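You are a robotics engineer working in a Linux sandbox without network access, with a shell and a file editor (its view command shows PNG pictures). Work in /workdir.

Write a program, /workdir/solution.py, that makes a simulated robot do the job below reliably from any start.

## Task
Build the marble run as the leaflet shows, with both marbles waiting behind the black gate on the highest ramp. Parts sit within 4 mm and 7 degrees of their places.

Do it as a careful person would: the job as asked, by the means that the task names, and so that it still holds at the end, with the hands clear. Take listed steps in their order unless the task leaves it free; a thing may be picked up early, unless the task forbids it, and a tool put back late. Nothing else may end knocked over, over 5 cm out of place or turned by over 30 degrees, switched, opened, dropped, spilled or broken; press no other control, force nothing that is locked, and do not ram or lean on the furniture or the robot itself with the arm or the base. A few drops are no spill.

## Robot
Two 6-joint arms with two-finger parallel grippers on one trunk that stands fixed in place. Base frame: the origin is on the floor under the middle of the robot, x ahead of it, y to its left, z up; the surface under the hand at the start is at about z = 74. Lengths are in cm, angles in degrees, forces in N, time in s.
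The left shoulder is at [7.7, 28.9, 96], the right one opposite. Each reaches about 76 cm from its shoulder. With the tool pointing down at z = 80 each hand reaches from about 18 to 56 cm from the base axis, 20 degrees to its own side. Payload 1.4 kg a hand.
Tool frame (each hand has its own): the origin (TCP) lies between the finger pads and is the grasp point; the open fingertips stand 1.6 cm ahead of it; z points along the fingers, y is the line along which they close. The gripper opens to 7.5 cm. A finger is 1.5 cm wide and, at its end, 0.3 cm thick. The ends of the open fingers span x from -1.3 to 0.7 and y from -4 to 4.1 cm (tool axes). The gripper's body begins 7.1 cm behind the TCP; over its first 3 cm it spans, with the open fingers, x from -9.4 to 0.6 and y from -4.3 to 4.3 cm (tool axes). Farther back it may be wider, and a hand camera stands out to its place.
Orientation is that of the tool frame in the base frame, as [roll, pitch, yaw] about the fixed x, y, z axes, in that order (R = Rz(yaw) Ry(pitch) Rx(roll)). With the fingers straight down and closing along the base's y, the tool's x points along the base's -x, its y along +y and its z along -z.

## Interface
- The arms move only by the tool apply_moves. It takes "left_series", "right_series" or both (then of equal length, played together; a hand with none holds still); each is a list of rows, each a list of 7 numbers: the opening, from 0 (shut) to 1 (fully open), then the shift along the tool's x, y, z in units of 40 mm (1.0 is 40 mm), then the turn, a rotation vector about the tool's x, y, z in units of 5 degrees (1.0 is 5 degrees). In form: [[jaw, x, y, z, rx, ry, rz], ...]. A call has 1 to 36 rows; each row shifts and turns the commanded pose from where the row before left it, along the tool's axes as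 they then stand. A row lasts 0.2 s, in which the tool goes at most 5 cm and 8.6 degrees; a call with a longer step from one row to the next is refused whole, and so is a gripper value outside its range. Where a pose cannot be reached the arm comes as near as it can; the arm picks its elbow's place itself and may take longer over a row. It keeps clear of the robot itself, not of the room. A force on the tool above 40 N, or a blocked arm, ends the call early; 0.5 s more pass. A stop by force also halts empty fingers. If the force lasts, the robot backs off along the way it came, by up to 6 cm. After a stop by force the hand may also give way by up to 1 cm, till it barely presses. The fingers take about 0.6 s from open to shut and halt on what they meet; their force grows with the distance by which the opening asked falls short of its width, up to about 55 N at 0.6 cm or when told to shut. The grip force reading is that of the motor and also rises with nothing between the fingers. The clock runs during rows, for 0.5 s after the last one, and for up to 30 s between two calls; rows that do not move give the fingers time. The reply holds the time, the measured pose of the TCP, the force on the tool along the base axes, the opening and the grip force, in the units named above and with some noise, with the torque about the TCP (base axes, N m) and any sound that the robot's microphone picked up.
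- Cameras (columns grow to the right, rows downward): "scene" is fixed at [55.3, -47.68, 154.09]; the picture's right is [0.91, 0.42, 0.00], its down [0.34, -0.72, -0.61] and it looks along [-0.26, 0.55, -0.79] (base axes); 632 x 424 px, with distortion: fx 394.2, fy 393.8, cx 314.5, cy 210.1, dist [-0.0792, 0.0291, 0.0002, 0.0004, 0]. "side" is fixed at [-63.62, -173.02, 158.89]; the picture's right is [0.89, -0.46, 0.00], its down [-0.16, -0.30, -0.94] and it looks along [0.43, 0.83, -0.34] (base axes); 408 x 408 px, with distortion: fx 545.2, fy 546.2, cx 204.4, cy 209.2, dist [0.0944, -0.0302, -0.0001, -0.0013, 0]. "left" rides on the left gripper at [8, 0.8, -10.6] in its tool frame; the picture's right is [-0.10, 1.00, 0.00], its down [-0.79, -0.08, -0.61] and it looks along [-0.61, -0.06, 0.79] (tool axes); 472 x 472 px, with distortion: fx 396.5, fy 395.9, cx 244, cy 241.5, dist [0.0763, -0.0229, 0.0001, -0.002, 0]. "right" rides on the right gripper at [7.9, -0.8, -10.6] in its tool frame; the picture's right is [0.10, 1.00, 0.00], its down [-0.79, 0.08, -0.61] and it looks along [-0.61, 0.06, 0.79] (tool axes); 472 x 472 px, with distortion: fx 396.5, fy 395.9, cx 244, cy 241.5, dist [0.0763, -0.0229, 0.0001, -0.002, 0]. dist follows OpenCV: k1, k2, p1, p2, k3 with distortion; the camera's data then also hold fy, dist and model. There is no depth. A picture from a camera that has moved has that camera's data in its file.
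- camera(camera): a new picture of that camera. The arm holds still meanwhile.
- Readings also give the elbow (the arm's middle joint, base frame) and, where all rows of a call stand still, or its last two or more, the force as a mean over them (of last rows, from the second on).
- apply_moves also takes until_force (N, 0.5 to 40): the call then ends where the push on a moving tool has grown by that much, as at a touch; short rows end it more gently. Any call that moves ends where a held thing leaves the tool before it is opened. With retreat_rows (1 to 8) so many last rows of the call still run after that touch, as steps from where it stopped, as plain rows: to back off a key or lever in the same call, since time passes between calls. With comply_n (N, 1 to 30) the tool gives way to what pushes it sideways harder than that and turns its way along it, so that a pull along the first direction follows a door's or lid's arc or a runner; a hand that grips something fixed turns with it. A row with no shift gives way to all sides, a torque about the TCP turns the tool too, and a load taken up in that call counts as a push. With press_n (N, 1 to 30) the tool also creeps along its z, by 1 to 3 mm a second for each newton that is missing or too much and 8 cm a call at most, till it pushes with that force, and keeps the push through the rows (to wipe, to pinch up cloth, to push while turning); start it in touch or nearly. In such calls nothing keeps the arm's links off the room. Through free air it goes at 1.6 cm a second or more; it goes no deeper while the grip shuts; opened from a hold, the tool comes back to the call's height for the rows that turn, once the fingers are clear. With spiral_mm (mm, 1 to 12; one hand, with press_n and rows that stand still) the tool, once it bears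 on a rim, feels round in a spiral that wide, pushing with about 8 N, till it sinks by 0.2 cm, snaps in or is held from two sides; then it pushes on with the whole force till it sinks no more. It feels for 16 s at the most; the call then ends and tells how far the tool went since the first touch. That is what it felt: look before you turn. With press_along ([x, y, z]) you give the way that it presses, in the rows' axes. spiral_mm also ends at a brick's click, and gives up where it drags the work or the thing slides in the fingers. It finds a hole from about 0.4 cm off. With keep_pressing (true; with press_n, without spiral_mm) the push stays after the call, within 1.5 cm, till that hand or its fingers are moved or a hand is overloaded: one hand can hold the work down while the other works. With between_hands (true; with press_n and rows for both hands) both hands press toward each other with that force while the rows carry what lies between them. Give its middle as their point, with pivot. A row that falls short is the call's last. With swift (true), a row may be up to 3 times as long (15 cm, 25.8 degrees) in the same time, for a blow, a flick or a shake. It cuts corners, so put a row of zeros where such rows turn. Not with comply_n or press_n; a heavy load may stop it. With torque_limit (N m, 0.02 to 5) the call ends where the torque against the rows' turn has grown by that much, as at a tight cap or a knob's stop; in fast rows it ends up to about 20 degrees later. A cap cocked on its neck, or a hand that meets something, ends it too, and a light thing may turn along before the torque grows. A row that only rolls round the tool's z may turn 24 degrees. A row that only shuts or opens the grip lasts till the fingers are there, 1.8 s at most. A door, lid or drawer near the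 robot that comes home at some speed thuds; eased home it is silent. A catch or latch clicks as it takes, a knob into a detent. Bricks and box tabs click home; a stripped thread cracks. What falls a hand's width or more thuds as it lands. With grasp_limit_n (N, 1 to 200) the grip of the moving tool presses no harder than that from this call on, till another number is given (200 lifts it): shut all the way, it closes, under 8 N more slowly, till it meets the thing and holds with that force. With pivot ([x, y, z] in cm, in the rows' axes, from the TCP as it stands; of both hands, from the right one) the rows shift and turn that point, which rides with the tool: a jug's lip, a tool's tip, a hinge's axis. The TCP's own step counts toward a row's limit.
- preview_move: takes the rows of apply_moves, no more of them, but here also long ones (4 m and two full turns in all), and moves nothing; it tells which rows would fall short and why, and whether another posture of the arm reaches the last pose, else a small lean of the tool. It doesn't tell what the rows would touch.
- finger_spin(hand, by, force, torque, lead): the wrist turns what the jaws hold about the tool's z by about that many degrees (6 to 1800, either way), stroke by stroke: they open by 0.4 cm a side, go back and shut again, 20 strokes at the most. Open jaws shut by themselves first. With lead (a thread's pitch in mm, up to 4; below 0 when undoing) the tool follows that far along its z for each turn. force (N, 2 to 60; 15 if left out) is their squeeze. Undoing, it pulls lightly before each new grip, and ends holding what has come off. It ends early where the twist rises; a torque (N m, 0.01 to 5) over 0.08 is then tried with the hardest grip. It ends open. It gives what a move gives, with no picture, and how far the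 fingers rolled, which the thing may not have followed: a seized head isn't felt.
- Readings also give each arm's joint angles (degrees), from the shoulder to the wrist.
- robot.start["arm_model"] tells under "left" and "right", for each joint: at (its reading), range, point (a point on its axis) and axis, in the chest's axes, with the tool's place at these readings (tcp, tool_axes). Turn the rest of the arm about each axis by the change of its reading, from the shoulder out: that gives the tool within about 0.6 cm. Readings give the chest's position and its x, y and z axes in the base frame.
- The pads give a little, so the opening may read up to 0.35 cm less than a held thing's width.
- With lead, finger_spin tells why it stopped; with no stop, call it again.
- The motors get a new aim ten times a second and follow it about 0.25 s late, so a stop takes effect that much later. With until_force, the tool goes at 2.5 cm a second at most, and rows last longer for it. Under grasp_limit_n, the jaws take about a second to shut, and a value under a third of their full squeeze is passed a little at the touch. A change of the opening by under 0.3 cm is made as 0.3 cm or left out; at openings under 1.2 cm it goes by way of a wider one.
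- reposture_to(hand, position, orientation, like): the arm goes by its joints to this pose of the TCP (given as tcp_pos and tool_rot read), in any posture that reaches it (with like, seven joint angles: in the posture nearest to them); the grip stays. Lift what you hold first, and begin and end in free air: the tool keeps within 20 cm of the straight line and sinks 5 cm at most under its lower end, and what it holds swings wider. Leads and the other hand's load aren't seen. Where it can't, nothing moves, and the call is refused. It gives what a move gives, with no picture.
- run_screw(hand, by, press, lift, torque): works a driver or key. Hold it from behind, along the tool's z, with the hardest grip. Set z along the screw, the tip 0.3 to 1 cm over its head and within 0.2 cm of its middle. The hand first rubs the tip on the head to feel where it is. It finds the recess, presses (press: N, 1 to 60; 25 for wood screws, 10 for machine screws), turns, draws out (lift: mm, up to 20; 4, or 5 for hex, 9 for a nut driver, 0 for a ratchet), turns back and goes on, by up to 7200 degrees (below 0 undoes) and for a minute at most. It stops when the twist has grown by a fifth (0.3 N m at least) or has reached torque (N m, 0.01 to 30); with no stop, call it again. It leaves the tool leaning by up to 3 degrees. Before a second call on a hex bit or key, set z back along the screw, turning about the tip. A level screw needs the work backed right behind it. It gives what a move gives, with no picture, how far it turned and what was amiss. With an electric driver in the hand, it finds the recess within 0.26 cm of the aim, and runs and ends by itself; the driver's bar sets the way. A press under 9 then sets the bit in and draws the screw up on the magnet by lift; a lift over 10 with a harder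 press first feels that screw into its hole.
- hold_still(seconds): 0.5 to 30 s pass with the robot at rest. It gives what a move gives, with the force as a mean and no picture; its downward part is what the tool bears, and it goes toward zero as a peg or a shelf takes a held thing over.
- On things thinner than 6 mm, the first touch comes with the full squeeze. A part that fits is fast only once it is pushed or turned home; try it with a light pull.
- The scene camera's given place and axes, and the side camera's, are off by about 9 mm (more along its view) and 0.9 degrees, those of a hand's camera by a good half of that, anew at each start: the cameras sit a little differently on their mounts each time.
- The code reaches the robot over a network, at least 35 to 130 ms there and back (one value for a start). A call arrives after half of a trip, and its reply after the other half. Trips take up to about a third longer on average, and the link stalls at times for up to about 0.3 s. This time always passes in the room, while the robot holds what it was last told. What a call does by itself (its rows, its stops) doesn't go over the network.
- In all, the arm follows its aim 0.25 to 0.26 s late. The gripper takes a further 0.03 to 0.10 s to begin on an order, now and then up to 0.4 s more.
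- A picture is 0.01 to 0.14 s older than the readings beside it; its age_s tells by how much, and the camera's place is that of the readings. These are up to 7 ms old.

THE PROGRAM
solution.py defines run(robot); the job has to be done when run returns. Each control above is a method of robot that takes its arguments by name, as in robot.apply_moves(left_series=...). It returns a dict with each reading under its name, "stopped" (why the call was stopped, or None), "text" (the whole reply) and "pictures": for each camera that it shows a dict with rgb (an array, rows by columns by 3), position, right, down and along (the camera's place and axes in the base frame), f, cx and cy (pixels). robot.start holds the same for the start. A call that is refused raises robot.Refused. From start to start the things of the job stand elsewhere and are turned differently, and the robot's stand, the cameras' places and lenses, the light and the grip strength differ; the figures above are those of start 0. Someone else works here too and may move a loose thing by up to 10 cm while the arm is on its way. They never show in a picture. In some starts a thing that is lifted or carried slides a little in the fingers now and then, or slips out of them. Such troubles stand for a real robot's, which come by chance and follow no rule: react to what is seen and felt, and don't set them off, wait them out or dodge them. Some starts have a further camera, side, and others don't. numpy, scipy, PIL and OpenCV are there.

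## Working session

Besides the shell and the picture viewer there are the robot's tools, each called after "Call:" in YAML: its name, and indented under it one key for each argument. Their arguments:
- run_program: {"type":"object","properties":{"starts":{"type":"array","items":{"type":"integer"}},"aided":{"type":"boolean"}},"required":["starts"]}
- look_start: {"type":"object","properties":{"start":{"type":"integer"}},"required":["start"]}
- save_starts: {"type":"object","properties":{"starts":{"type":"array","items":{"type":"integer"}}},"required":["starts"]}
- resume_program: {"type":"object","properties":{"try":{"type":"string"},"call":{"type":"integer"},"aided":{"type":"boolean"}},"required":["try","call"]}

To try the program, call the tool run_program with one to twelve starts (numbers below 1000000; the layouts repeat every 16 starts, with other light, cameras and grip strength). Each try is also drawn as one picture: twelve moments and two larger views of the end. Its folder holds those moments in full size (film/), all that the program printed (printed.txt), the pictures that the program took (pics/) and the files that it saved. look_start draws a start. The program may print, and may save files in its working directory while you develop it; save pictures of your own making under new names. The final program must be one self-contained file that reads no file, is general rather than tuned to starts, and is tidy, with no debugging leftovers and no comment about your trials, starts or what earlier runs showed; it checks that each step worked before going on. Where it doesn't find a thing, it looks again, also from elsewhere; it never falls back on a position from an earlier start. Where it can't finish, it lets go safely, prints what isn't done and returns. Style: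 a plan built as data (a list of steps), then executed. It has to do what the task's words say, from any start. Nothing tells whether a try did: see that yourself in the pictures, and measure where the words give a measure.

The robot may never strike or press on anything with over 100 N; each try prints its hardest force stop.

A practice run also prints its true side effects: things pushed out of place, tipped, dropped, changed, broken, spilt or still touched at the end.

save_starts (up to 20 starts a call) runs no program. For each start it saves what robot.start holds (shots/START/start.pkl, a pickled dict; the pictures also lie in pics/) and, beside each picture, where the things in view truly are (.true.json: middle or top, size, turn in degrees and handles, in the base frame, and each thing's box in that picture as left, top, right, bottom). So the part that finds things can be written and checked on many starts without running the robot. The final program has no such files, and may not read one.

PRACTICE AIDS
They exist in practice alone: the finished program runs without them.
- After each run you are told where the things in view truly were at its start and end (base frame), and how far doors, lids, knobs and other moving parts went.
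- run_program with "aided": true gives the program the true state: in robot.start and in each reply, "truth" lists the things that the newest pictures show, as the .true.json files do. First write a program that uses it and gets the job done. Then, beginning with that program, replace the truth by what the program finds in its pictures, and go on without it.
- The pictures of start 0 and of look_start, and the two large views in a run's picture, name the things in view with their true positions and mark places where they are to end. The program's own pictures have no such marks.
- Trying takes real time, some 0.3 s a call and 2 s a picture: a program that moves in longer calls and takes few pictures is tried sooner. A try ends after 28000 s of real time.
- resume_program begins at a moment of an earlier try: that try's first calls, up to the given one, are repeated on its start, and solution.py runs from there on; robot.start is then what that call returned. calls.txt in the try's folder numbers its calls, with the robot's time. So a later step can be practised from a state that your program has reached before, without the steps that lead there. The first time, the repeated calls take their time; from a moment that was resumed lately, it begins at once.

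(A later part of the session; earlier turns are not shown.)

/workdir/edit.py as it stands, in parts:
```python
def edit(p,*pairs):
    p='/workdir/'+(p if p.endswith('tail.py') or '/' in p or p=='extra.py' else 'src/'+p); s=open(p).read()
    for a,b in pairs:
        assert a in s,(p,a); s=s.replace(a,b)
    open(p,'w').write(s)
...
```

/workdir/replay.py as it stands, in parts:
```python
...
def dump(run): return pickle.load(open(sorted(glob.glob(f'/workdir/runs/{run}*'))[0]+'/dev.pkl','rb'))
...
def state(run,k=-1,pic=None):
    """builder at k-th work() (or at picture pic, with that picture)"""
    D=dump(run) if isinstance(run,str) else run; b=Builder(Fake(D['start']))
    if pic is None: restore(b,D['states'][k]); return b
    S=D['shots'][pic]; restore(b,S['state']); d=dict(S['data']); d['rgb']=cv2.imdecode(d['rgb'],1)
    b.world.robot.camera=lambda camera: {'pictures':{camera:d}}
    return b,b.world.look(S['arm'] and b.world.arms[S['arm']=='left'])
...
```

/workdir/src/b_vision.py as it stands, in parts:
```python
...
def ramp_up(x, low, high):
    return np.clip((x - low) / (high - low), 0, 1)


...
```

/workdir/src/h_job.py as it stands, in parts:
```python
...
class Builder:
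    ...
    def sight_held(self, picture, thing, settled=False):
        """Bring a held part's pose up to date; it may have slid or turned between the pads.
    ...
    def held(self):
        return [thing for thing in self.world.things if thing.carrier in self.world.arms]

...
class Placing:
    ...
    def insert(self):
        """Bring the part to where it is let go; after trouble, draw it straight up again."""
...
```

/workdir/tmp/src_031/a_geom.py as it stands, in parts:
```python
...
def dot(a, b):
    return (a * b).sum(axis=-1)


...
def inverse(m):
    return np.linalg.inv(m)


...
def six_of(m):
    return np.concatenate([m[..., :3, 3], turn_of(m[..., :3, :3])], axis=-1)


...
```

View /workdir/tmp/m.png

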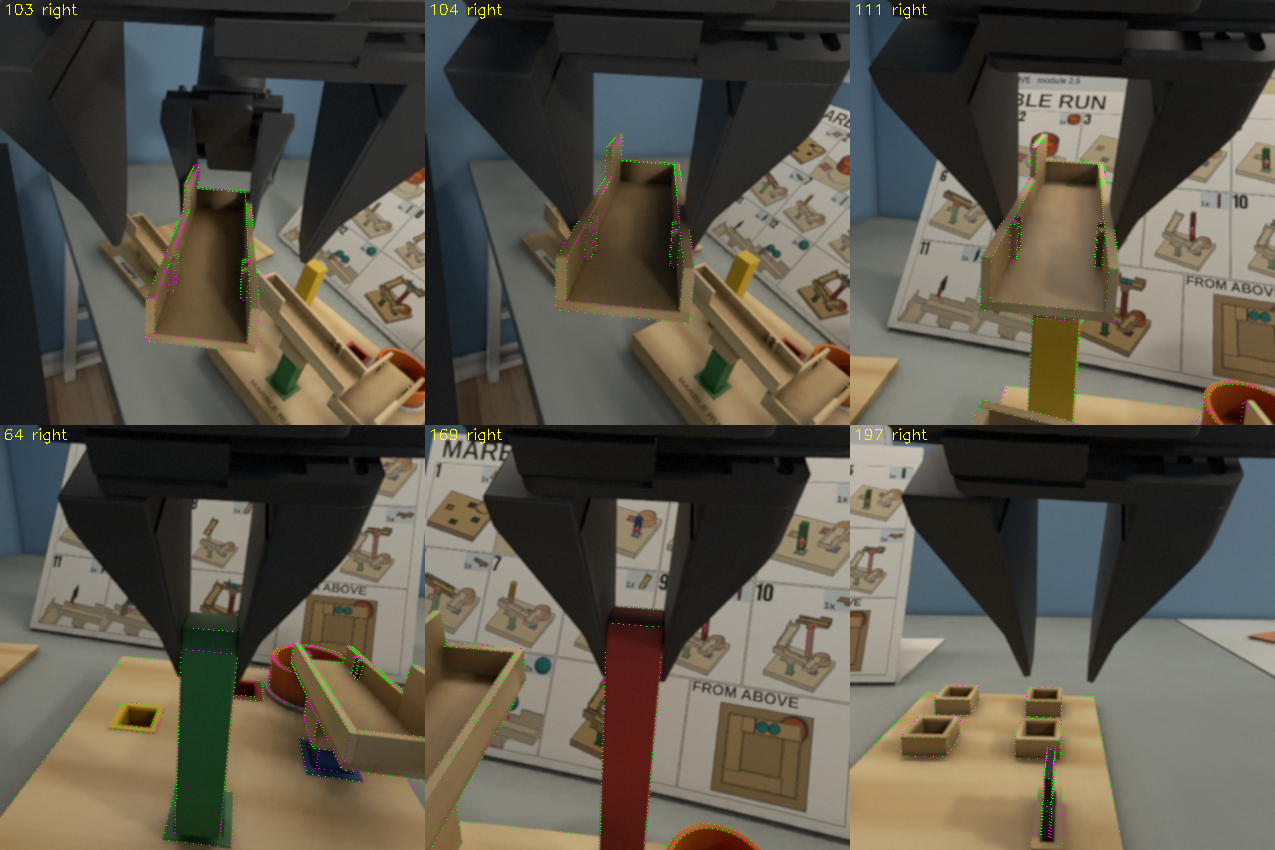

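```bash
cd /workdir && ./lg 033_start15 "WORK green" -v | grep -v pulse | sed -n 6,26p; python3 view.py 033_start15 4 1.6 61:all@140,170,340,472 62:all@140,170,340,472 63:all@140,170,340,472 63:none@140,170,340,472 | cut -c1-300; sed -n '/^class Outline/,/^class Sweep/p' src/b_vision.py
```

```text
[153c 55p 52s] loose green post [50.26 -27.19 79.59] .80/154 [.17 -.03 -.01 .59 -.35 -.55]
[157c 55p 52s] grip right 0 1.92
[159c 56p 52s] held by right .79/116 [-. -.01 .04 .18 1.42 -.14]
[159c 56p 52s] WORK green post
[159c 56p 53s] route green post [50.2 -27.11 83.89] ['put right .9 [-.5 . 3.9] [.5 . -.9]']
[161c 56p 53s] . follow right [.01 -.1 -.02 .37 -.64 .06]
[162c 57p 54s] . see h 5.09 miss [1.2 .65 2.25 -3.07 -.39] held .72/116 [-.01 .01 -.57] build .66/694 [.11 .01 -.]
[164c 58p 54s] . see h 2.70 miss [-.05 -. -.26 -.13 -.07] held .62/116 [-. -. .] build .60/715 [-.07 .06 .03]
[166c 59p 55s] . see h 2.71 miss [-.06 -.02 -.25 -.14 -.05] held .62/116 [-. -. .] build .61/708 [-.02 .02 .]
[168c 60p 55s] . see h 2.72 miss [-.04 -. -.23 -.17 -.1] held .61/116 [-. -. .] build .63/679 [.01 -.02 .]
[168c 60p 55s] lined up h 2.72 [-.04 -. -.23 -.17 -.1] bias [. . .] TRUE [-1.05 -6.01 5.6] yaw 1 tilt 0 err [-.02 .23 -.18]
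[170c 60p 55s] . follow right [-.07 -.69 -.59 .72 .2 -.08]
[172c 61p 55s] . see h 1.91 miss [-.14 -.08 -.38 -1.08 .13] held .63/102 [.01 -.06 1.84] build .60/691 [.01 -.01 -.01]
[172c 61p 55s] pressed to 1.10: h 1.91 F [-1.5 -1.3 -1.4] slid [.01 -.06 1.84] TRUE [-.86 -6.04 4.8] yaw 0 tilt 2 err [-.11 .21 -.19]
[174c 62p 56s] . see h 3.63 miss [.68 .5 1.5 -2.18 .13] held .63/116 [. -. -.] build .62/712 [. .01 .03]
[176c 63p 56s] . see h 2.20 miss [-.4 -.14 -1.2 4.02 -.32] held .71/110 [-.3 .46 -.41] build .60/693 [-.01 .04 -.02]
[178c 64p 56s] . see h 2.00 miss [.25 -.06 -1.15 2.84 -.67] held .65/110 [-. . .] build .62/690 [.03 -.08 -.01]
[178c 64p 56s] lined up h 2.00 [.25 -.06 -1.15 2.84 -.67] bias [.16 .03 -.19] TRUE [-.93 -6.53 5.3] yaw 1 tilt 1 err [-.09 .18 -.8]
[182c 65p 57s] . see h 1.41 miss [-.32 -.4 -1.1 1.05 -.17] held .65/104 [-. . .] build .61/685 [-. .01 -.01]
[182c 65p 57s] pressed to 1.10: h 1.41 F [-1.8 -1.2 -1.2] slid [-. . .] TRUE [-1.04 -5.91 4.7] yaw 1 tilt 4 err [-.1 .13 -.77]
[183c 65p 57s] . follow right [-.04 -.78 -.02 -.67 .6 -.19]
61; right; green 0.43/102; green 0.63/102; green 0.65/104; base+blue +cup+ramp 0.60/691
62; right; green 0.63/116; green 0.63/116; green 0.63/124; base+blue +cup+ramp 0.62/712
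63; right; green 0.62/116; green 0.65/116; green 0.71/110; green 0.71/110; green 0.71/110; green 0.71/110; green 0.68/109; base+blue +cup+ramp 0.60/693
63; right
class Outline:
    """The edges of a shape that a picture shows when the shape has a given pose to its camera."""

    def __init__(self, picture, shape, seen, hiders=(), whole_view=False):
        self.picture = picture
        eye = inverse(seen)[:3, 3]
        rows, kinds, tints = shape.samples(eye)
        point, tangent, n1, n2 = np.moveaxis(rows, 1, 0)
        ahead, ray = apply(seen, point), unit(point - eye)
        self.whole = ~shape.hides(eye, point + 0.03 * (n1 + n2))
        self.whole &= (kinds != Shape.FAINT) | (dot(ray, n1) * dot(ray, n2) < 0)
        keep = (picture.inside(picture.pixels(ahead)) & ~picture.masks(ahead, tints == 'black')) | whole_view
        keep &= self.whole & (ahead[:, 2] > 2) & (np.abs(dot(ray, tangent)) < 0.98)
        for other, other_seen in hiders:
            to_other = inverse(other_seen) @ seen
            keep[keep] = ~other.hides(apply(to_other, eye),
                                      apply(to_other, (point + 0.08 * (n1 + n2))[keep]))
        point, tangent, n1, n2 = np.moveaxis(rows[keep], 1, 0)
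        ray, self.kinds, self.tints = ray[keep], kinds[keep], tints[keep]
        across = unit(np.cross(ray, tangent))
        across *= np.sign(dot(across, n1 + n2) + 1e-9)[:, None]
        self.rim = (np.maximum(dot(ray, n1), dot(ray, n2)) > -0.02) & (self.kinds != Shape.INNER)
        rounding = shape.rounding * (self.kinds == Shape.OUTER) * (dot(n1, n2) < 0.5)
        bulge = np.where(self.rim[:, None], across, unit(n1 + n2))
        self.points = point + rounding[:, None] * (bulge - n1 - n2)
        self.pixels, along, out = (picture.pixels(apply(seen, self.points + 0.01 * way))
                                   for way in (0, tangent, across))
        normal = unit(along - self.pixels)[:, ::-1] * (1, -1)
        self.normals = normal * np.sign(dot(normal, out - self.pixels) + 1e-12)[:, None]
        # Of two faces that both show, the one that looks more upward is the brighter.
        up = (picture.eye @ seen)[2, :3]
        side = np.sign(dot(n1 - n2, across)) * np.where(self.kinds == Shape.INNER, -1, 1)
        lift = (n1 - n2) @ up
        self.plain = np.isin(self.tints, ('', 'wood', 'white'))
        self.brighter = np.where(self.plain & ~self.rim & (np.abs(lift) > 0.6), side * np.sign(lift), 0)
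        self.brighter[self.rim & (self.tints == 'white')] = -1
        self.brighter[self.rim & (self.tints == 'black')] = 1
        self.weights = np.where(self.kinds == Shape.INNER, 0.4, 1.0)
        self.weights[~self.rim & (self.tints == 'black')] = 0.15
        lit = np.max([(normal @ up > 0.5) & (dot(ray, normal) < 0) for normal in (n1, n2)], axis=0)
        self.tints = np.where(lit & (self.tints == 'black'), 'grey', self.tints)
        # A marble's rim mirrors its surroundings; its own colour shows only farther in.
        self.insets = [2, 4]
        if 'teal' in self.tints:
            self.insets += [7, max(7, round(0.55 * picture.focal[0] / seen[2, 3]))]
        self.filled = 1.0           # how well a body of one colour has that all round its outline

    def __len__(self):
        return len(self.points)

    def search(self, reach):
        """Find the steps in the picture up to reach pixels to either side of each sample."""
        def shifted(values, by):
            first = values.shape[1] // 2 - reach + by
            return values[:, first:first + 2 * reach + 1]

        extra = max(self.insets)
        steps = np.arange(-reach - extra, reach + extra + 1)
        line = self.pixels[:, None] + steps[:, None] * self.normals[:, None]
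        run = 1.5 * self.normals[:, None, ::-1] * (1, -1)
        left, middle, right = (self.picture.sample(line + k * run) for k in (-1, 0, 1))
        colour = (left + middle + right) / 3
        slope = (colour[:, 2:] - colour[:, :-2]) / 2
        size = np.sqrt((slope ** 2).mean(axis=2))
        askew = np.sqrt((shifted((right - left) / 3, 0) ** 2).mean(axis=2))
        before, here, after = (shifted(size, by) for by in (-1, 0, 1))
        peak = (here > before) & (here >= after)
        self.offsets = steps[extra:-extra] + peak * (after - before) / (4 * here - 2 * (before + after) + 1e-6)
        floor = 1.2 + 0.016 * shifted(colour, 0).mean(axis=2)
        strength = peak * here ** 2 / (here ** 2 + floor ** 2 + 4 * askew ** 2)
        strength *= self.picture.inside(shifted(line, 0), 1)
        rising = np.sign(shifted(slope, 0).sum(axis=2))
        strength *= np.where(rising * self.brighter[:, None] < 0, 0.3, 1)
        filled = np.zeros(len(self))
        for name in set(self.tints) - {''}:
            mine = self.tints == name
            tint, rim = tint_of(colour[mine], name), self.rim[mine, None]
            shaded = 0.8 * ramp_up(colour[mine].sum(axis=2), 90, 50) * ~self.plain[mine, None]
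            own = np.maximum(tint, shaded)
            within = np.max([shifted(own, -k) for k in self.insets], axis=0)
            beyond = np.where(rim, np.minimum(shifted(tint, 2), shifted(tint, 4)), shifted(own, 3))
            strength[mine] *= tint_fit(name, rim, within, beyond)
            filled[mine] = within[:, reach]
        if not self.plain.any() and self.rim.any():
            sides = np.rint(np.arctan2(*self.normals[self.rim].T) * 2 / np.pi).astype(int) % 4
            share = 1 / np.maximum(np.bincount(sides), 10)[sides]
            self.filled = ramp_up(np.average(filled[self.rim], weights=share), 0.4, 0.75)
        self.strength = strength

    def shifts(self, seen):
        """How far each sample has moved across its edge, in pixels, at another pose."""
        moved = self.picture.pixels(apply(seen, self.points)) - self.pixels
        return dot(moved, self.normals)


class Fit:
    """Poses of shapes fitted to the edges in pictures.

    views is a list of (picture, shape, hiders); seen(x) gives, for parameters x, each shape's
    pose in its camera's frame. The parameters start at zero and have the given spread.
    """

    def __init__(self, views, seen, spread, tries=1500):
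        self.views, self.seen = views, seen
        self.spread = np.asarray(spread, float)
        self.x = np.zeros(len(self.spread))
        self.match, self.count, self.share, self.score = 0.0, 0, 0.0, 0.0
        self.cover = np.diag(self.spread ** 2)
        if self.trace(None):
            if tries:
                self.x = self.explore(tries)
            for reach in (5, 3):
                if self.trace(reach):
                    self.x = self.x + self.settle(np.zeros(len(self.x)), (1.5, 1.0, 0.8, 0.8, 0.8))
            if self.trace(3):
                self.judge()

    def trace(self, reach):
        now = self.seen(self.x)
        self.outlines = [Outline(picture, shape, seen, hiders)
                         for (picture, shape, hiders), seen in zip(self.views, now)]
        if sum(map(len, self.outlines)) < 8:
            return False
        columns = []
        for step in np.diag(self.spread * 1e-3):
            moved = self.seen(self.x + step)
            columns.append(np.concatenate([o.shifts(m) for o, m in zip(self.outlines, moved)]))
        self.slopes = np.array(columns).T * 1e3              # pixels for each spread
        if reach is None:
            usual = np.percentile(np.linalg.norm(self.slopes, axis=1), 85)
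            reach = int(np.clip(2.5 * usual, 4, 45))
        shown = [o for o in self.outlines if len(o)]
        for outline in shown:
            outline.search(reach)
        self.reach = reach
        self.offsets, self.strength, self.weights = (
            np.concatenate([getattr(o, name) for o in shown])
            for name in ('offsets', 'strength', 'weights'))
        return True

    def nearness(self, z, width):
        miss = self.offsets - (self.slopes @ z)[:, None]
        return self.strength * np.exp(-0.5 * (miss / width) ** 2)

    def settle(self, z, widths):
        """Least squares toward the nearest strong edges; z is in units of the spread."""
        start = self.x / self.spread
        for width in widths:
            near = self.nearness(z, width) ** 2
            total = near.sum(axis=1) + 1e-9
            aim = (near * self.offsets).sum(axis=1) / total
            weight = self.weights * total / (total + 0.1) / (2 * width ** 2)
            self.firmness = (self.slopes.T * weight) @ self.slopes + np.eye(len(z))
            z = np.linalg.solve(self.firmness, self.slopes.T @ (weight * aim) - start)
        return z * self.spread

    def explore(self, tries):
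        """The best of many random poses within the spread, each narrowed down."""
        random = np.random.default_rng(0)
        some = random.permutation(len(self.slopes))[:260]
        slopes, strength = self.slopes[some], self.strength[some] * self.weights[some, None]
        rows = np.arange(len(some))
        crowd = random.normal(size=(tries, len(self.x)))
        crowd[0] = 0
        widths = [w for w in (5.0, 3.0, 1.8, 1.1) if w <= max(self.reach / 5, 1.1)]
        for width in widths:
            bell = np.exp(-0.5 * (np.arange(-12, 13) / width) ** 2) - 1
            field = ndimage.grey_dilation(strength, structure=bell[None], mode='constant')
            field = np.pad(np.maximum(field, 0), ((0, 0), (1, 1)))
            field[:, 1:-1] -= 0.7 * field[:, 1:-1].mean(axis=1, keepdims=True)
            firm = slopes.T @ slopes / len(some) / width ** 2 + 3 * np.eye(len(self.x))
            scatter = np.linalg.cholesky(np.linalg.inv(firm)).T * 0.5
            for _ in range(2):
                index = np.clip(np.rint(crowd @ slopes.T) + self.reach + 1, 0, field.shape[1] - 1)
                score = field[rows, index.astype(int)].mean(axis=1) - 0.003 * (crowd ** 2).sum(axis=1)
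                best = self.distinct(crowd[np.argsort(-score)[:200]], slopes, width, 24)
                crowd = np.repeat(best, tries // 40, axis=0)
                crowd = np.r_[best, crowd + random.normal(size=crowd.shape) @ scatter]
        ends = [self.settle(z, (2.0, 1.5, 1.0, 1.0)) / self.spread for z in best[:10]]
        scores = [np.average(self.nearness(z, 0.9).max(axis=1), weights=self.weights)
                  - 0.003 * z @ z for z in ends]
        return ends[int(np.argmax(scores))] * self.spread

    @staticmethod
    def distinct(crowd, slopes, width, count):
        shifts = crowd @ slopes[:60].T
        free, chosen = np.ones(len(crowd), bool), []
        while free.any() and len(chosen) < count:
            chosen.append(free.argmax())
            free &= ((shifts - shifts[chosen[-1]]) ** 2).mean(axis=1) > (0.7 * width) ** 2
        return crowd[chosen]

    def judge(self):
        near = self.nearness(np.zeros(len(self.x)), 1.0).max(axis=1)
        near *= np.concatenate([np.full(len(o), o.filled) for o in self.outlines])
        self.match, self.count = np.average(near, weights=self.weights), len(near)
        self.score = float(self.weights @ (near - 0.25))
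        self.share = self.count / max(1, sum(o.whole.sum() for o in self.outlines))
        ends = np.cumsum([len(o) for o in self.outlines])
        self.hits = np.split(near, ends[:-1])
        self.settle(np.zeros(len(self.x)), (0.8,))
        self.cover = np.linalg.inv(self.firmness) * np.outer(self.spread, self.spread)

    @property
    def breadth(self):
        """How wide, in cm, the first shape looks where it is narrowest; a sliver may be a shadow."""
        outline, distance = self.outlines[0], self.seen(self.x)[0][2, 3]
        return min(cv2.minAreaRect(np.float32(outline.pixels))[1]) * distance / outline.picture.focal[0]


class Sweep:
```

View /workdir/tmp/m.png

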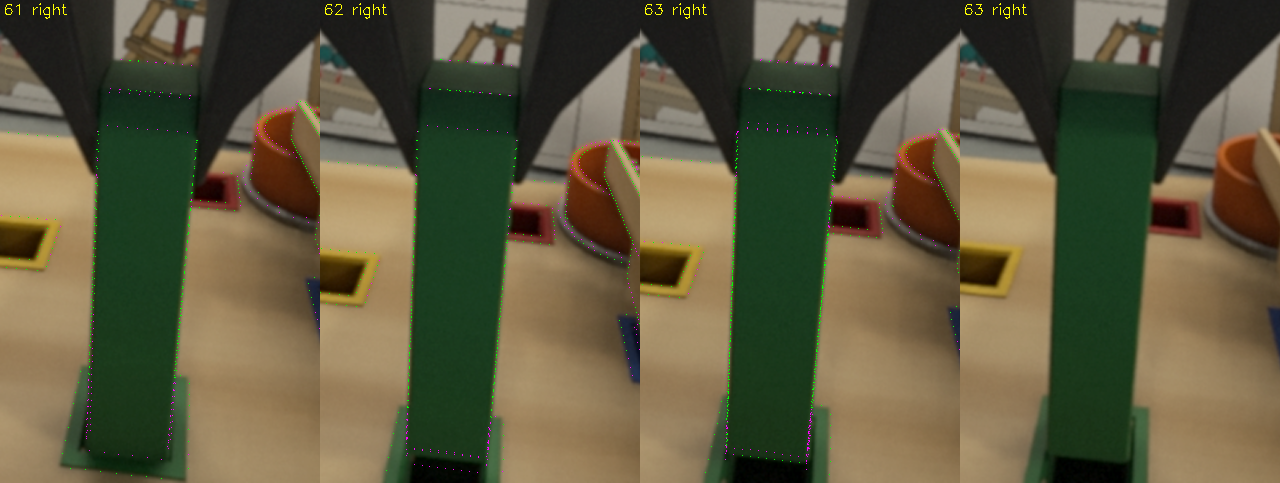

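```bash
cd /workdir && sed -n '1,/^class Outline/p' src/b_vision.py
```

```text
# ---------------------------------------------------------------- vision

WOOD = (1.23, 1.0, 0.68)            # the colour of the base in neutral light


def ramp_up(x, low, high):
    return np.clip((x - low) / (high - low), 0, 1)


def tint_of(rgb, name):
    """How surely (0 to 1) white-balanced pixels have the named colour."""
    total = rgb.sum(axis=-1) + 12
    r, g, b = np.moveaxis(rgb, -1, 0) / total
    if name == 'red':
        return ramp_up(r - g, 0.13, 0.22) * ramp_up(r - g - 4.5 * (g - b), -0.08, 0.06)
    if name == 'orange':
        return (ramp_up(r - g - (g - b), 0.03, 0.10)
                * ramp_up(r - g - 5.5 * (g - b), 0.06, -0.06))
    if name == 'yellow':
        return (ramp_up(g - b, 0.15, 0.22) * ramp_up((g - b) - (r - g), 0.02, 0.10)
                * ramp_up(r - g, -0.04, 0.0))
    if name == 'green':
        return ramp_up(g - r, 0.05, 0.12) * ramp_up(g - b - 0.3 * (g - r), -0.01, 0.04)
    if name == 'teal':
        return (ramp_up(np.minimum(g, b) - r, 0.08, 0.16)
                * ramp_up(np.abs(g - b) - 0.4 * (g - r), 0.04, -0.01))
    if name == 'blue':
        return ramp_up(b - g, 0.07, 0.13) * ramp_up(b - g - 0.9 * (g - r), -0.03, 0.03)
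    if name == 'wood':
        return ramp_up(r - b, 0.05, 0.10) * ramp_up((g - b) - (r - g), -0.10, -0.04)
    if name == 'white':
        return ramp_up(r - b, 0.14, 0.07) * ramp_up(total, 150, 260)
    darkest = {'black': 200, 'grey': 320}[name]         # grey is black with the light on it
    return ramp_up(total, darkest + 100, darkest) * ramp_up(np.abs(r - b) - 14 / total, 0.17, 0.08)


class Picture:
    """A camera picture; eye is the camera's pose (right, down, along) in the room."""

    def __init__(self, data, wood=WOOD):
        rgb = np.asarray(data['rgb'], np.float32)
        self.size = np.array(rgb.shape[1::-1])
        self.raw = cv2.GaussianBlur(rgb, (0, 0), 0.6)
        self.balance(wood)
        self.focal = np.array([data['f'], data.get('fy', data['f'])])
        self.centre = np.array([data['cx'], data['cy']])
        self.dist = np.asarray(data.get('dist', np.zeros(5)), float)
        axes = Rotation.from_matrix(np.c_[data['right'], data['down'], data['along']])
        self.eye = pose(data['position'], axes.as_matrix())
        self.arm = None
        self.hiders = []                    # shapes of the robot itself, with their poses
        self.mask = np.zeros(rgb.shape[:2], np.float32)         # 1 on the camera's own fingers

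    def balance(self, wood):
        """Take out the colour cast of a camera that shows the base in the given colour."""
        self.rgb, self.sweeps = self.raw * np.float32(np.divide(WOOD, wood)), {}

    def pixels(self, points):
        """Pixels of points given in the camera's frame."""
        xy = points[..., :2] / np.maximum(points[..., 2:], 0.5)
        x, y = xy[..., 0], xy[..., 1]
        k1, k2, p1, p2, _ = self.dist
        r2 = np.minimum(x * x + y * y, 1.3)
        grow = 1 + r2 * (k1 + k2 * r2)
        bent = np.stack([x * grow + 2 * p1 * x * y + p2 * (r2 + 2 * x * x),
                         y * grow + 2 * p2 * x * y + p1 * (r2 + 2 * y * y)], axis=-1)
        return bent * self.focal + self.centre

    def project(self, points):
        return self.pixels(apply(inverse(self.eye), points))

    def shows(self, points):
        ahead = apply(inverse(self.eye), points)
        return self.inside(self.pixels(ahead)) & (ahead[..., 2] > 2)

    def blank(self, solids, place):
        """Mask the camera's own hand, with a few pixels to spare."""
        for solid in solids:
            dots = [np.linspace(a, b, 4) for a, b in itertools.combinations(solid.corners, 2)]
            pixels = self.project(apply(place, np.concatenate(dots)))
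            cv2.fillConvexPoly(self.mask, cv2.convexHull(np.rint(pixels).astype(np.int32)), 1)
        self.mask = cv2.dilate(self.mask, np.ones((9, 9)))

    def masks(self, points, dark):
        """Which points, given in the camera's frame, lie behind the masked hand or are dark against it."""
        return (self.sample(self.pixels(points), self.mask) > 0.5) & (dark | (points[:, 2] > 16))

    def straightened(self, shrink):
        """The picture and its mask made smaller and free of distortion, and their camera matrix."""
        (fx, fy), (cx, cy) = self.focal, self.centre
        matrix = np.array([[fx, 0, cx], [0, fy, cy], [0, 0, 1]])
        small = np.diag([1 / shrink, 1 / shrink, 1]) @ matrix
        size = tuple(int(n / shrink) for n in self.size)
        grid = cv2.initUndistortRectifyMap(matrix, self.dist, None, small, size, cv2.CV_32FC1)
        soft = cv2.GaussianBlur(self.rgb, (0, 0), 0.45 * shrink) if shrink > 1.2 else self.rgb
        return (cv2.remap(soft, *grid, cv2.INTER_LINEAR, borderMode=cv2.BORDER_REPLICATE),
                cv2.remap(self.mask, *grid, cv2.INTER_LINEAR), small)

    def inside(self, pixels, border=2):
        return ((pixels >= border) & (pixels <= self.size - 1 - border)).all(axis=-1)

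    def sample(self, pixels, image=None):
        grid = np.asarray(pixels, np.float32)
        rows = grid.reshape(len(grid), -1, 2)
        values = cv2.remap(self.rgb if image is None else image, rows, None, cv2.INTER_LINEAR,
                           borderMode=cv2.BORDER_REPLICATE)
        return values.reshape(grid.shape[:-1] + values.shape[2:])


class Shape:
    """A body made of solids, with sample points along its edges.

    Each sample has a place, a tangent, the normals of the two faces that meet there, a
    kind and the body's colour there. A faint edge shows only where it is part of the outline.
    """
    OUTER, INNER, FAINT = range(3)

    def __init__(self, solids=(), tint='', step=0.25, rounding=0.0):
        self.solids, self.step, self.rounding = [], step, rounding
        self.rows, self.kinds, self.tints = np.zeros((0, 4, 3)), np.zeros(0, int), np.zeros(0, 'U8')
        self.add(solids, tint)

    def add_samples(self, rows, kind, tint):
        rows = np.asarray(rows, float).reshape(-1, 4, 3)
        self.rows = np.concatenate([self.rows, rows])
        self.kinds = np.r_[self.kinds, np.full(len(rows), kind)]
        self.tints = np.r_[self.tints, np.full(len(rows), tint, 'U8')]

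    def along(self, a, b):
        a, b = a + self.rounding * unit(b - a), b + self.rounding * unit(a - b)
        count = max(1, round(np.linalg.norm(b - a) / self.step))
        return a + np.outer((np.arange(count) + 0.5) / count, b - a)

    def add(self, solids, tint):
        self.solids += solids
        quadrants = np.array([(-1, -1), (1, -1), (-1, 1), (1, 1)])
        for solid in solids:
            for a, b, n1, n2 in solid.edges():
                points = self.along(a, b)
                probes = points[:, None] + 0.02 * quadrants @ [n1, n2]
                filled = np.any([s.distance(probes) < 0 for s in self.solids], axis=0)
                for point, fill in zip(points, filled):
                    if fill.sum() == 1:
                        self.add_samples([point, unit(b - a), n1, n2], self.OUTER, tint)
                    elif fill.sum() == 3:
                        s1, s2 = quadrants[fill.argmin()]
                        self.add_samples([point, unit(b - a), s1 * n1, s2 * n2], self.INNER, tint)

    def add_circle(self, radius, z, up, out, kind, tint, at=(0, 0)):
        """The round edge between a face that looks up or down and one that looks out or in."""
        for point in circle(radius, z, round(2 * np.pi * radius / self.step), at):
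            away = unit(point - (*at, z))
            self.add_samples([point, np.cross(EZ, away), up * EZ, out * away], kind, tint)

    def add_square(self, half, z, up, out, kind, tint, at=(0, 0)):
        for away in (EX, EY, -EX, -EY):
            middle, side = (*at, z) + half * away, np.cross(EZ, away)
            for point in self.along(middle - 0.95 * half * side, middle + 0.95 * half * side):
                self.add_samples([point, side, up * EZ, out * away], kind, tint)

    def samples(self, eye):
        return self.rows, self.kinds, self.tints

    def hides(self, eye, points):
        hidden = np.zeros(len(points), bool)
        rays = unit(points - eye)
        for solid in self.solids:
            to = solid.middle - eye
            near = np.flatnonzero(to @ to - (rays @ to) ** 2 < solid.radius ** 2)
            if len(near):
                hidden[near] |= solid.blocks(eye, points[near])
        return hidden


class Round(Shape):
    """A ball, or a drum of some height about the z axis: its outline goes with the viewpoint."""

    def __init__(self, radius, height, tint, step):
        super().__init__(step=step)
        self.radius, self.height, self.tint = radius, height, tint
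        if height:
            rings = [circle(radius, z) for z in (0, height)]
        else:
            rings = [circle(radius * math.cos(a), radius * math.sin(a), 8)
                     for a in np.radians([-70, -25, 25, 70])]
        self.solids = [Solid(np.concatenate(rings))]

    def samples(self, eye):
        toward = eye * (1, 1, 0) if self.height else eye
        near = min(self.radius / max(np.linalg.norm(toward), 1e-6), 1)
        ahead = unit(toward)
        side = unit(np.cross(ahead, EZ + 1e-6))
        if self.height:
            heights = self.along(0 * EZ, self.height * EZ)
            sides = np.repeat([side, -side], len(heights), axis=0)
            middles = np.tile(heights, (2, 1))
        else:
            ring = circle(1, 0, round(2 * np.pi * self.radius / self.step))
            sides, middles = ring[:, :2] @ [side, np.cross(ahead, side)], 0
        out = near * ahead + math.sqrt(1 - near ** 2) * sides
        rows = np.stack([middles + self.radius * out, np.cross(ahead, sides), out, out], axis=1)
        return (np.concatenate([self.rows, rows]), np.r_[self.kinds, [self.OUTER] * len(rows)],
                np.r_[self.tints, [self.tint] * len(rows)])


def tint_fit(name, rim, within, beyond):
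    """How well the colours on the two sides of an edge suit a body of that colour."""
    outer = within * (1 - {'wood': 0, 'black': 0.4, 'grey': 0.4}.get(name, 0.8) * beyond)
    return 0.08 + 0.92 * np.where(rim, outer, np.minimum(within, beyond))


class Outline:
```

```bash
cd /workdir && cat edit.py && cp -r src tmp/src_033 && python3 - <<'E'
from edit import *
edit('b_vision',
("""        lit = np.max([(normal @ up > 0.5) & (dot(ray, normal) < 0) for normal in (n1, n2)], axis=0)
        self.tints = np.where(lit & (self.tints == 'black'), 'grey', self.tints)
""","""        # A top face is lighter than the rest, and at a flat angle it mirrors the surroundings.
        facing = np.max([-dot(ray, normal) * (normal @ up > 0.5) for normal in (n1, n2)], axis=0)
        self.glossy = (facing > 0) & (facing < 0.45) & np.isin(self.tints, ('red', 'yellow', 'green', 'blue'))
        self.tints = np.where((facing > 0) & (self.tints == 'black'), 'grey', self.tints)
"""),
("""            shaded = 0.8 * ramp_up(colour[mine].sum(axis=2), 90, 50) * ~self.plain[mine, None]
            own = np.maximum(tint, shaded)
""","""            shaded = ramp_up(colour[mine].sum(axis=2), 90, 50) * ~self.plain[mine, None]
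            own = np.maximum(tint, 0.8 * np.maximum(shaded, self.glossy[mine, None]))
"""))
E
cat > tmp/q1.py <<'E'
import sys; sys.path.insert(0,'/workdir')
from replay import *
D=dump('033_start15')
for n in (57,60,61,62,63,64,65,66,67):
    b,p=state(D,pic=n); t=b.held()[0]; z=t.local.copy()
    f=b.sight_held(p,t,True); print(n,'%.2f/%d'%(f.match,f.count),six_of(inverse(z)@t.local).round(2))
E
python3 tmp/q1.py
```

```text
def edit(p,*pairs):
    p='/workdir/'+(p if p.endswith('tail.py') or '/' in p or p=='extra.py' else 'src/'+p); s=open(p).read()
    for a,b in pairs:
        assert a in s,(p,a); s=s.replace(a,b)
    open(p,'w').write(s)
def between(p,a,b,new):
    p='/workdir/src/'+p.replace('src/',''); s=open(p).read(); i=s.index(a); j=s.index(b,i) if b else len(s); open(p,'w').write(s[:i]+new+s[j:])
57 0.71/116 [-0.  0. -0.  0.  0. -0.]
60 0.61/116 [-0. -0. -0.  0.  0. -0.]
61 0.63/102 [-0.02 -0.15  0.04 -1.84  0.35 -0.03]
62 0.63/116 [ 0. -0. -0. -0. -0.  0.]
63 0.71/110 [-0.   -0.01 -0.65  3.62  0.15 -0.04]
64 0.65/110 [-0.  0.  0. -0.  0. -0.]
65 0.65/104 [-0.  0.  0. -0.  0. -0.]
66 0.63/94 [-0.01 -0.1   0.11 -1.66 -0.05  0.02]
67 0.58/92 [ 0. -0.  0. -0.  0.  0.]Traceback (most recent call last):
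  File "<stdin>", line 2, in <module>
  File "/workdir/edit.py", line 2, in edit
    p='/workdir/'+(p if p.endswith('tail.py') or '/' in p or p=='extra.py' else 'src/'+p); s=open(p).read()
                                                                                             ~~~~^^^
FileNotFoundError: [Errno 2] No such file or directory: '/workdir/src/b_vision'
```

```bash
cd /workdir && sed -i "s|else 'src/'+p); s=open|else 'src/'+p.removesuffix('.py')+'.py'); s=open|; s|p='/workdir/src/'+p.replace('src/','')|p='/workdir/src/'+p.replace('src/','').removesuffix('.py')+'.py'|" edit.py && python3 - <<'E'
from edit import *
edit('b_vision',
("""        lit = np.max([(normal @ up > 0.5) & (dot(ray, normal) < 0) for normal in (n1, n2)], axis=0)
        self.tints = np.where(lit & (self.tints == 'black'), 'grey', self.tints)
""","""        # A top face is lighter than the rest, and at a flat angle it mirrors the surroundings.
        facing = np.max([-dot(ray, normal) * (normal @ up > 0.5) for normal in (n1, n2)], axis=0)
        self.glossy = (facing > 0) & (facing < 0.45) & np.isin(self.tints, ('red', 'yellow', 'green', 'blue'))
        self.tints = np.where((facing > 0) & (self.tints == 'black'), 'grey', self.tints)
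"""),
("""            shaded = 0.8 * ramp_up(colour[mine].sum(axis=2), 90, 50) * ~self.plain[mine, None]
            own = np.maximum(tint, shaded)
""","""            shaded = ramp_up(colour[mine].sum(axis=2), 90, 50) * ~self.plain[mine, None]
            own = np.maximum(tint, 0.8 * np.maximum(shaded, self.glossy[mine, None]))
"""))
E
python3 tmp/q1.py
```

```text
57 0.76/116 [-0. -0. -0.  0.  0. -0.]
60 0.65/116 [-0. -0. -0.  0.  0. -0.]
61 0.68/102 [-0.02 -0.15  0.04 -1.91  0.34 -0.02]
62 0.67/116 [ 0. -0. -0. -0. -0.  0.]
63 0.67/116 [-0.  0.  0. -0. -0. -0.]
64 0.65/110 [-0.  0.  0. -0.  0. -0.]
65 0.65/104 [-0.  0.  0. -0.  0. -0.]
66 0.63/94 [-0.01 -0.1   0.11 -1.66 -0.05  0.02]
67 0.69/90 [ 0.01 -0.18  0.62 -6.75 -0.32  0.03]
```

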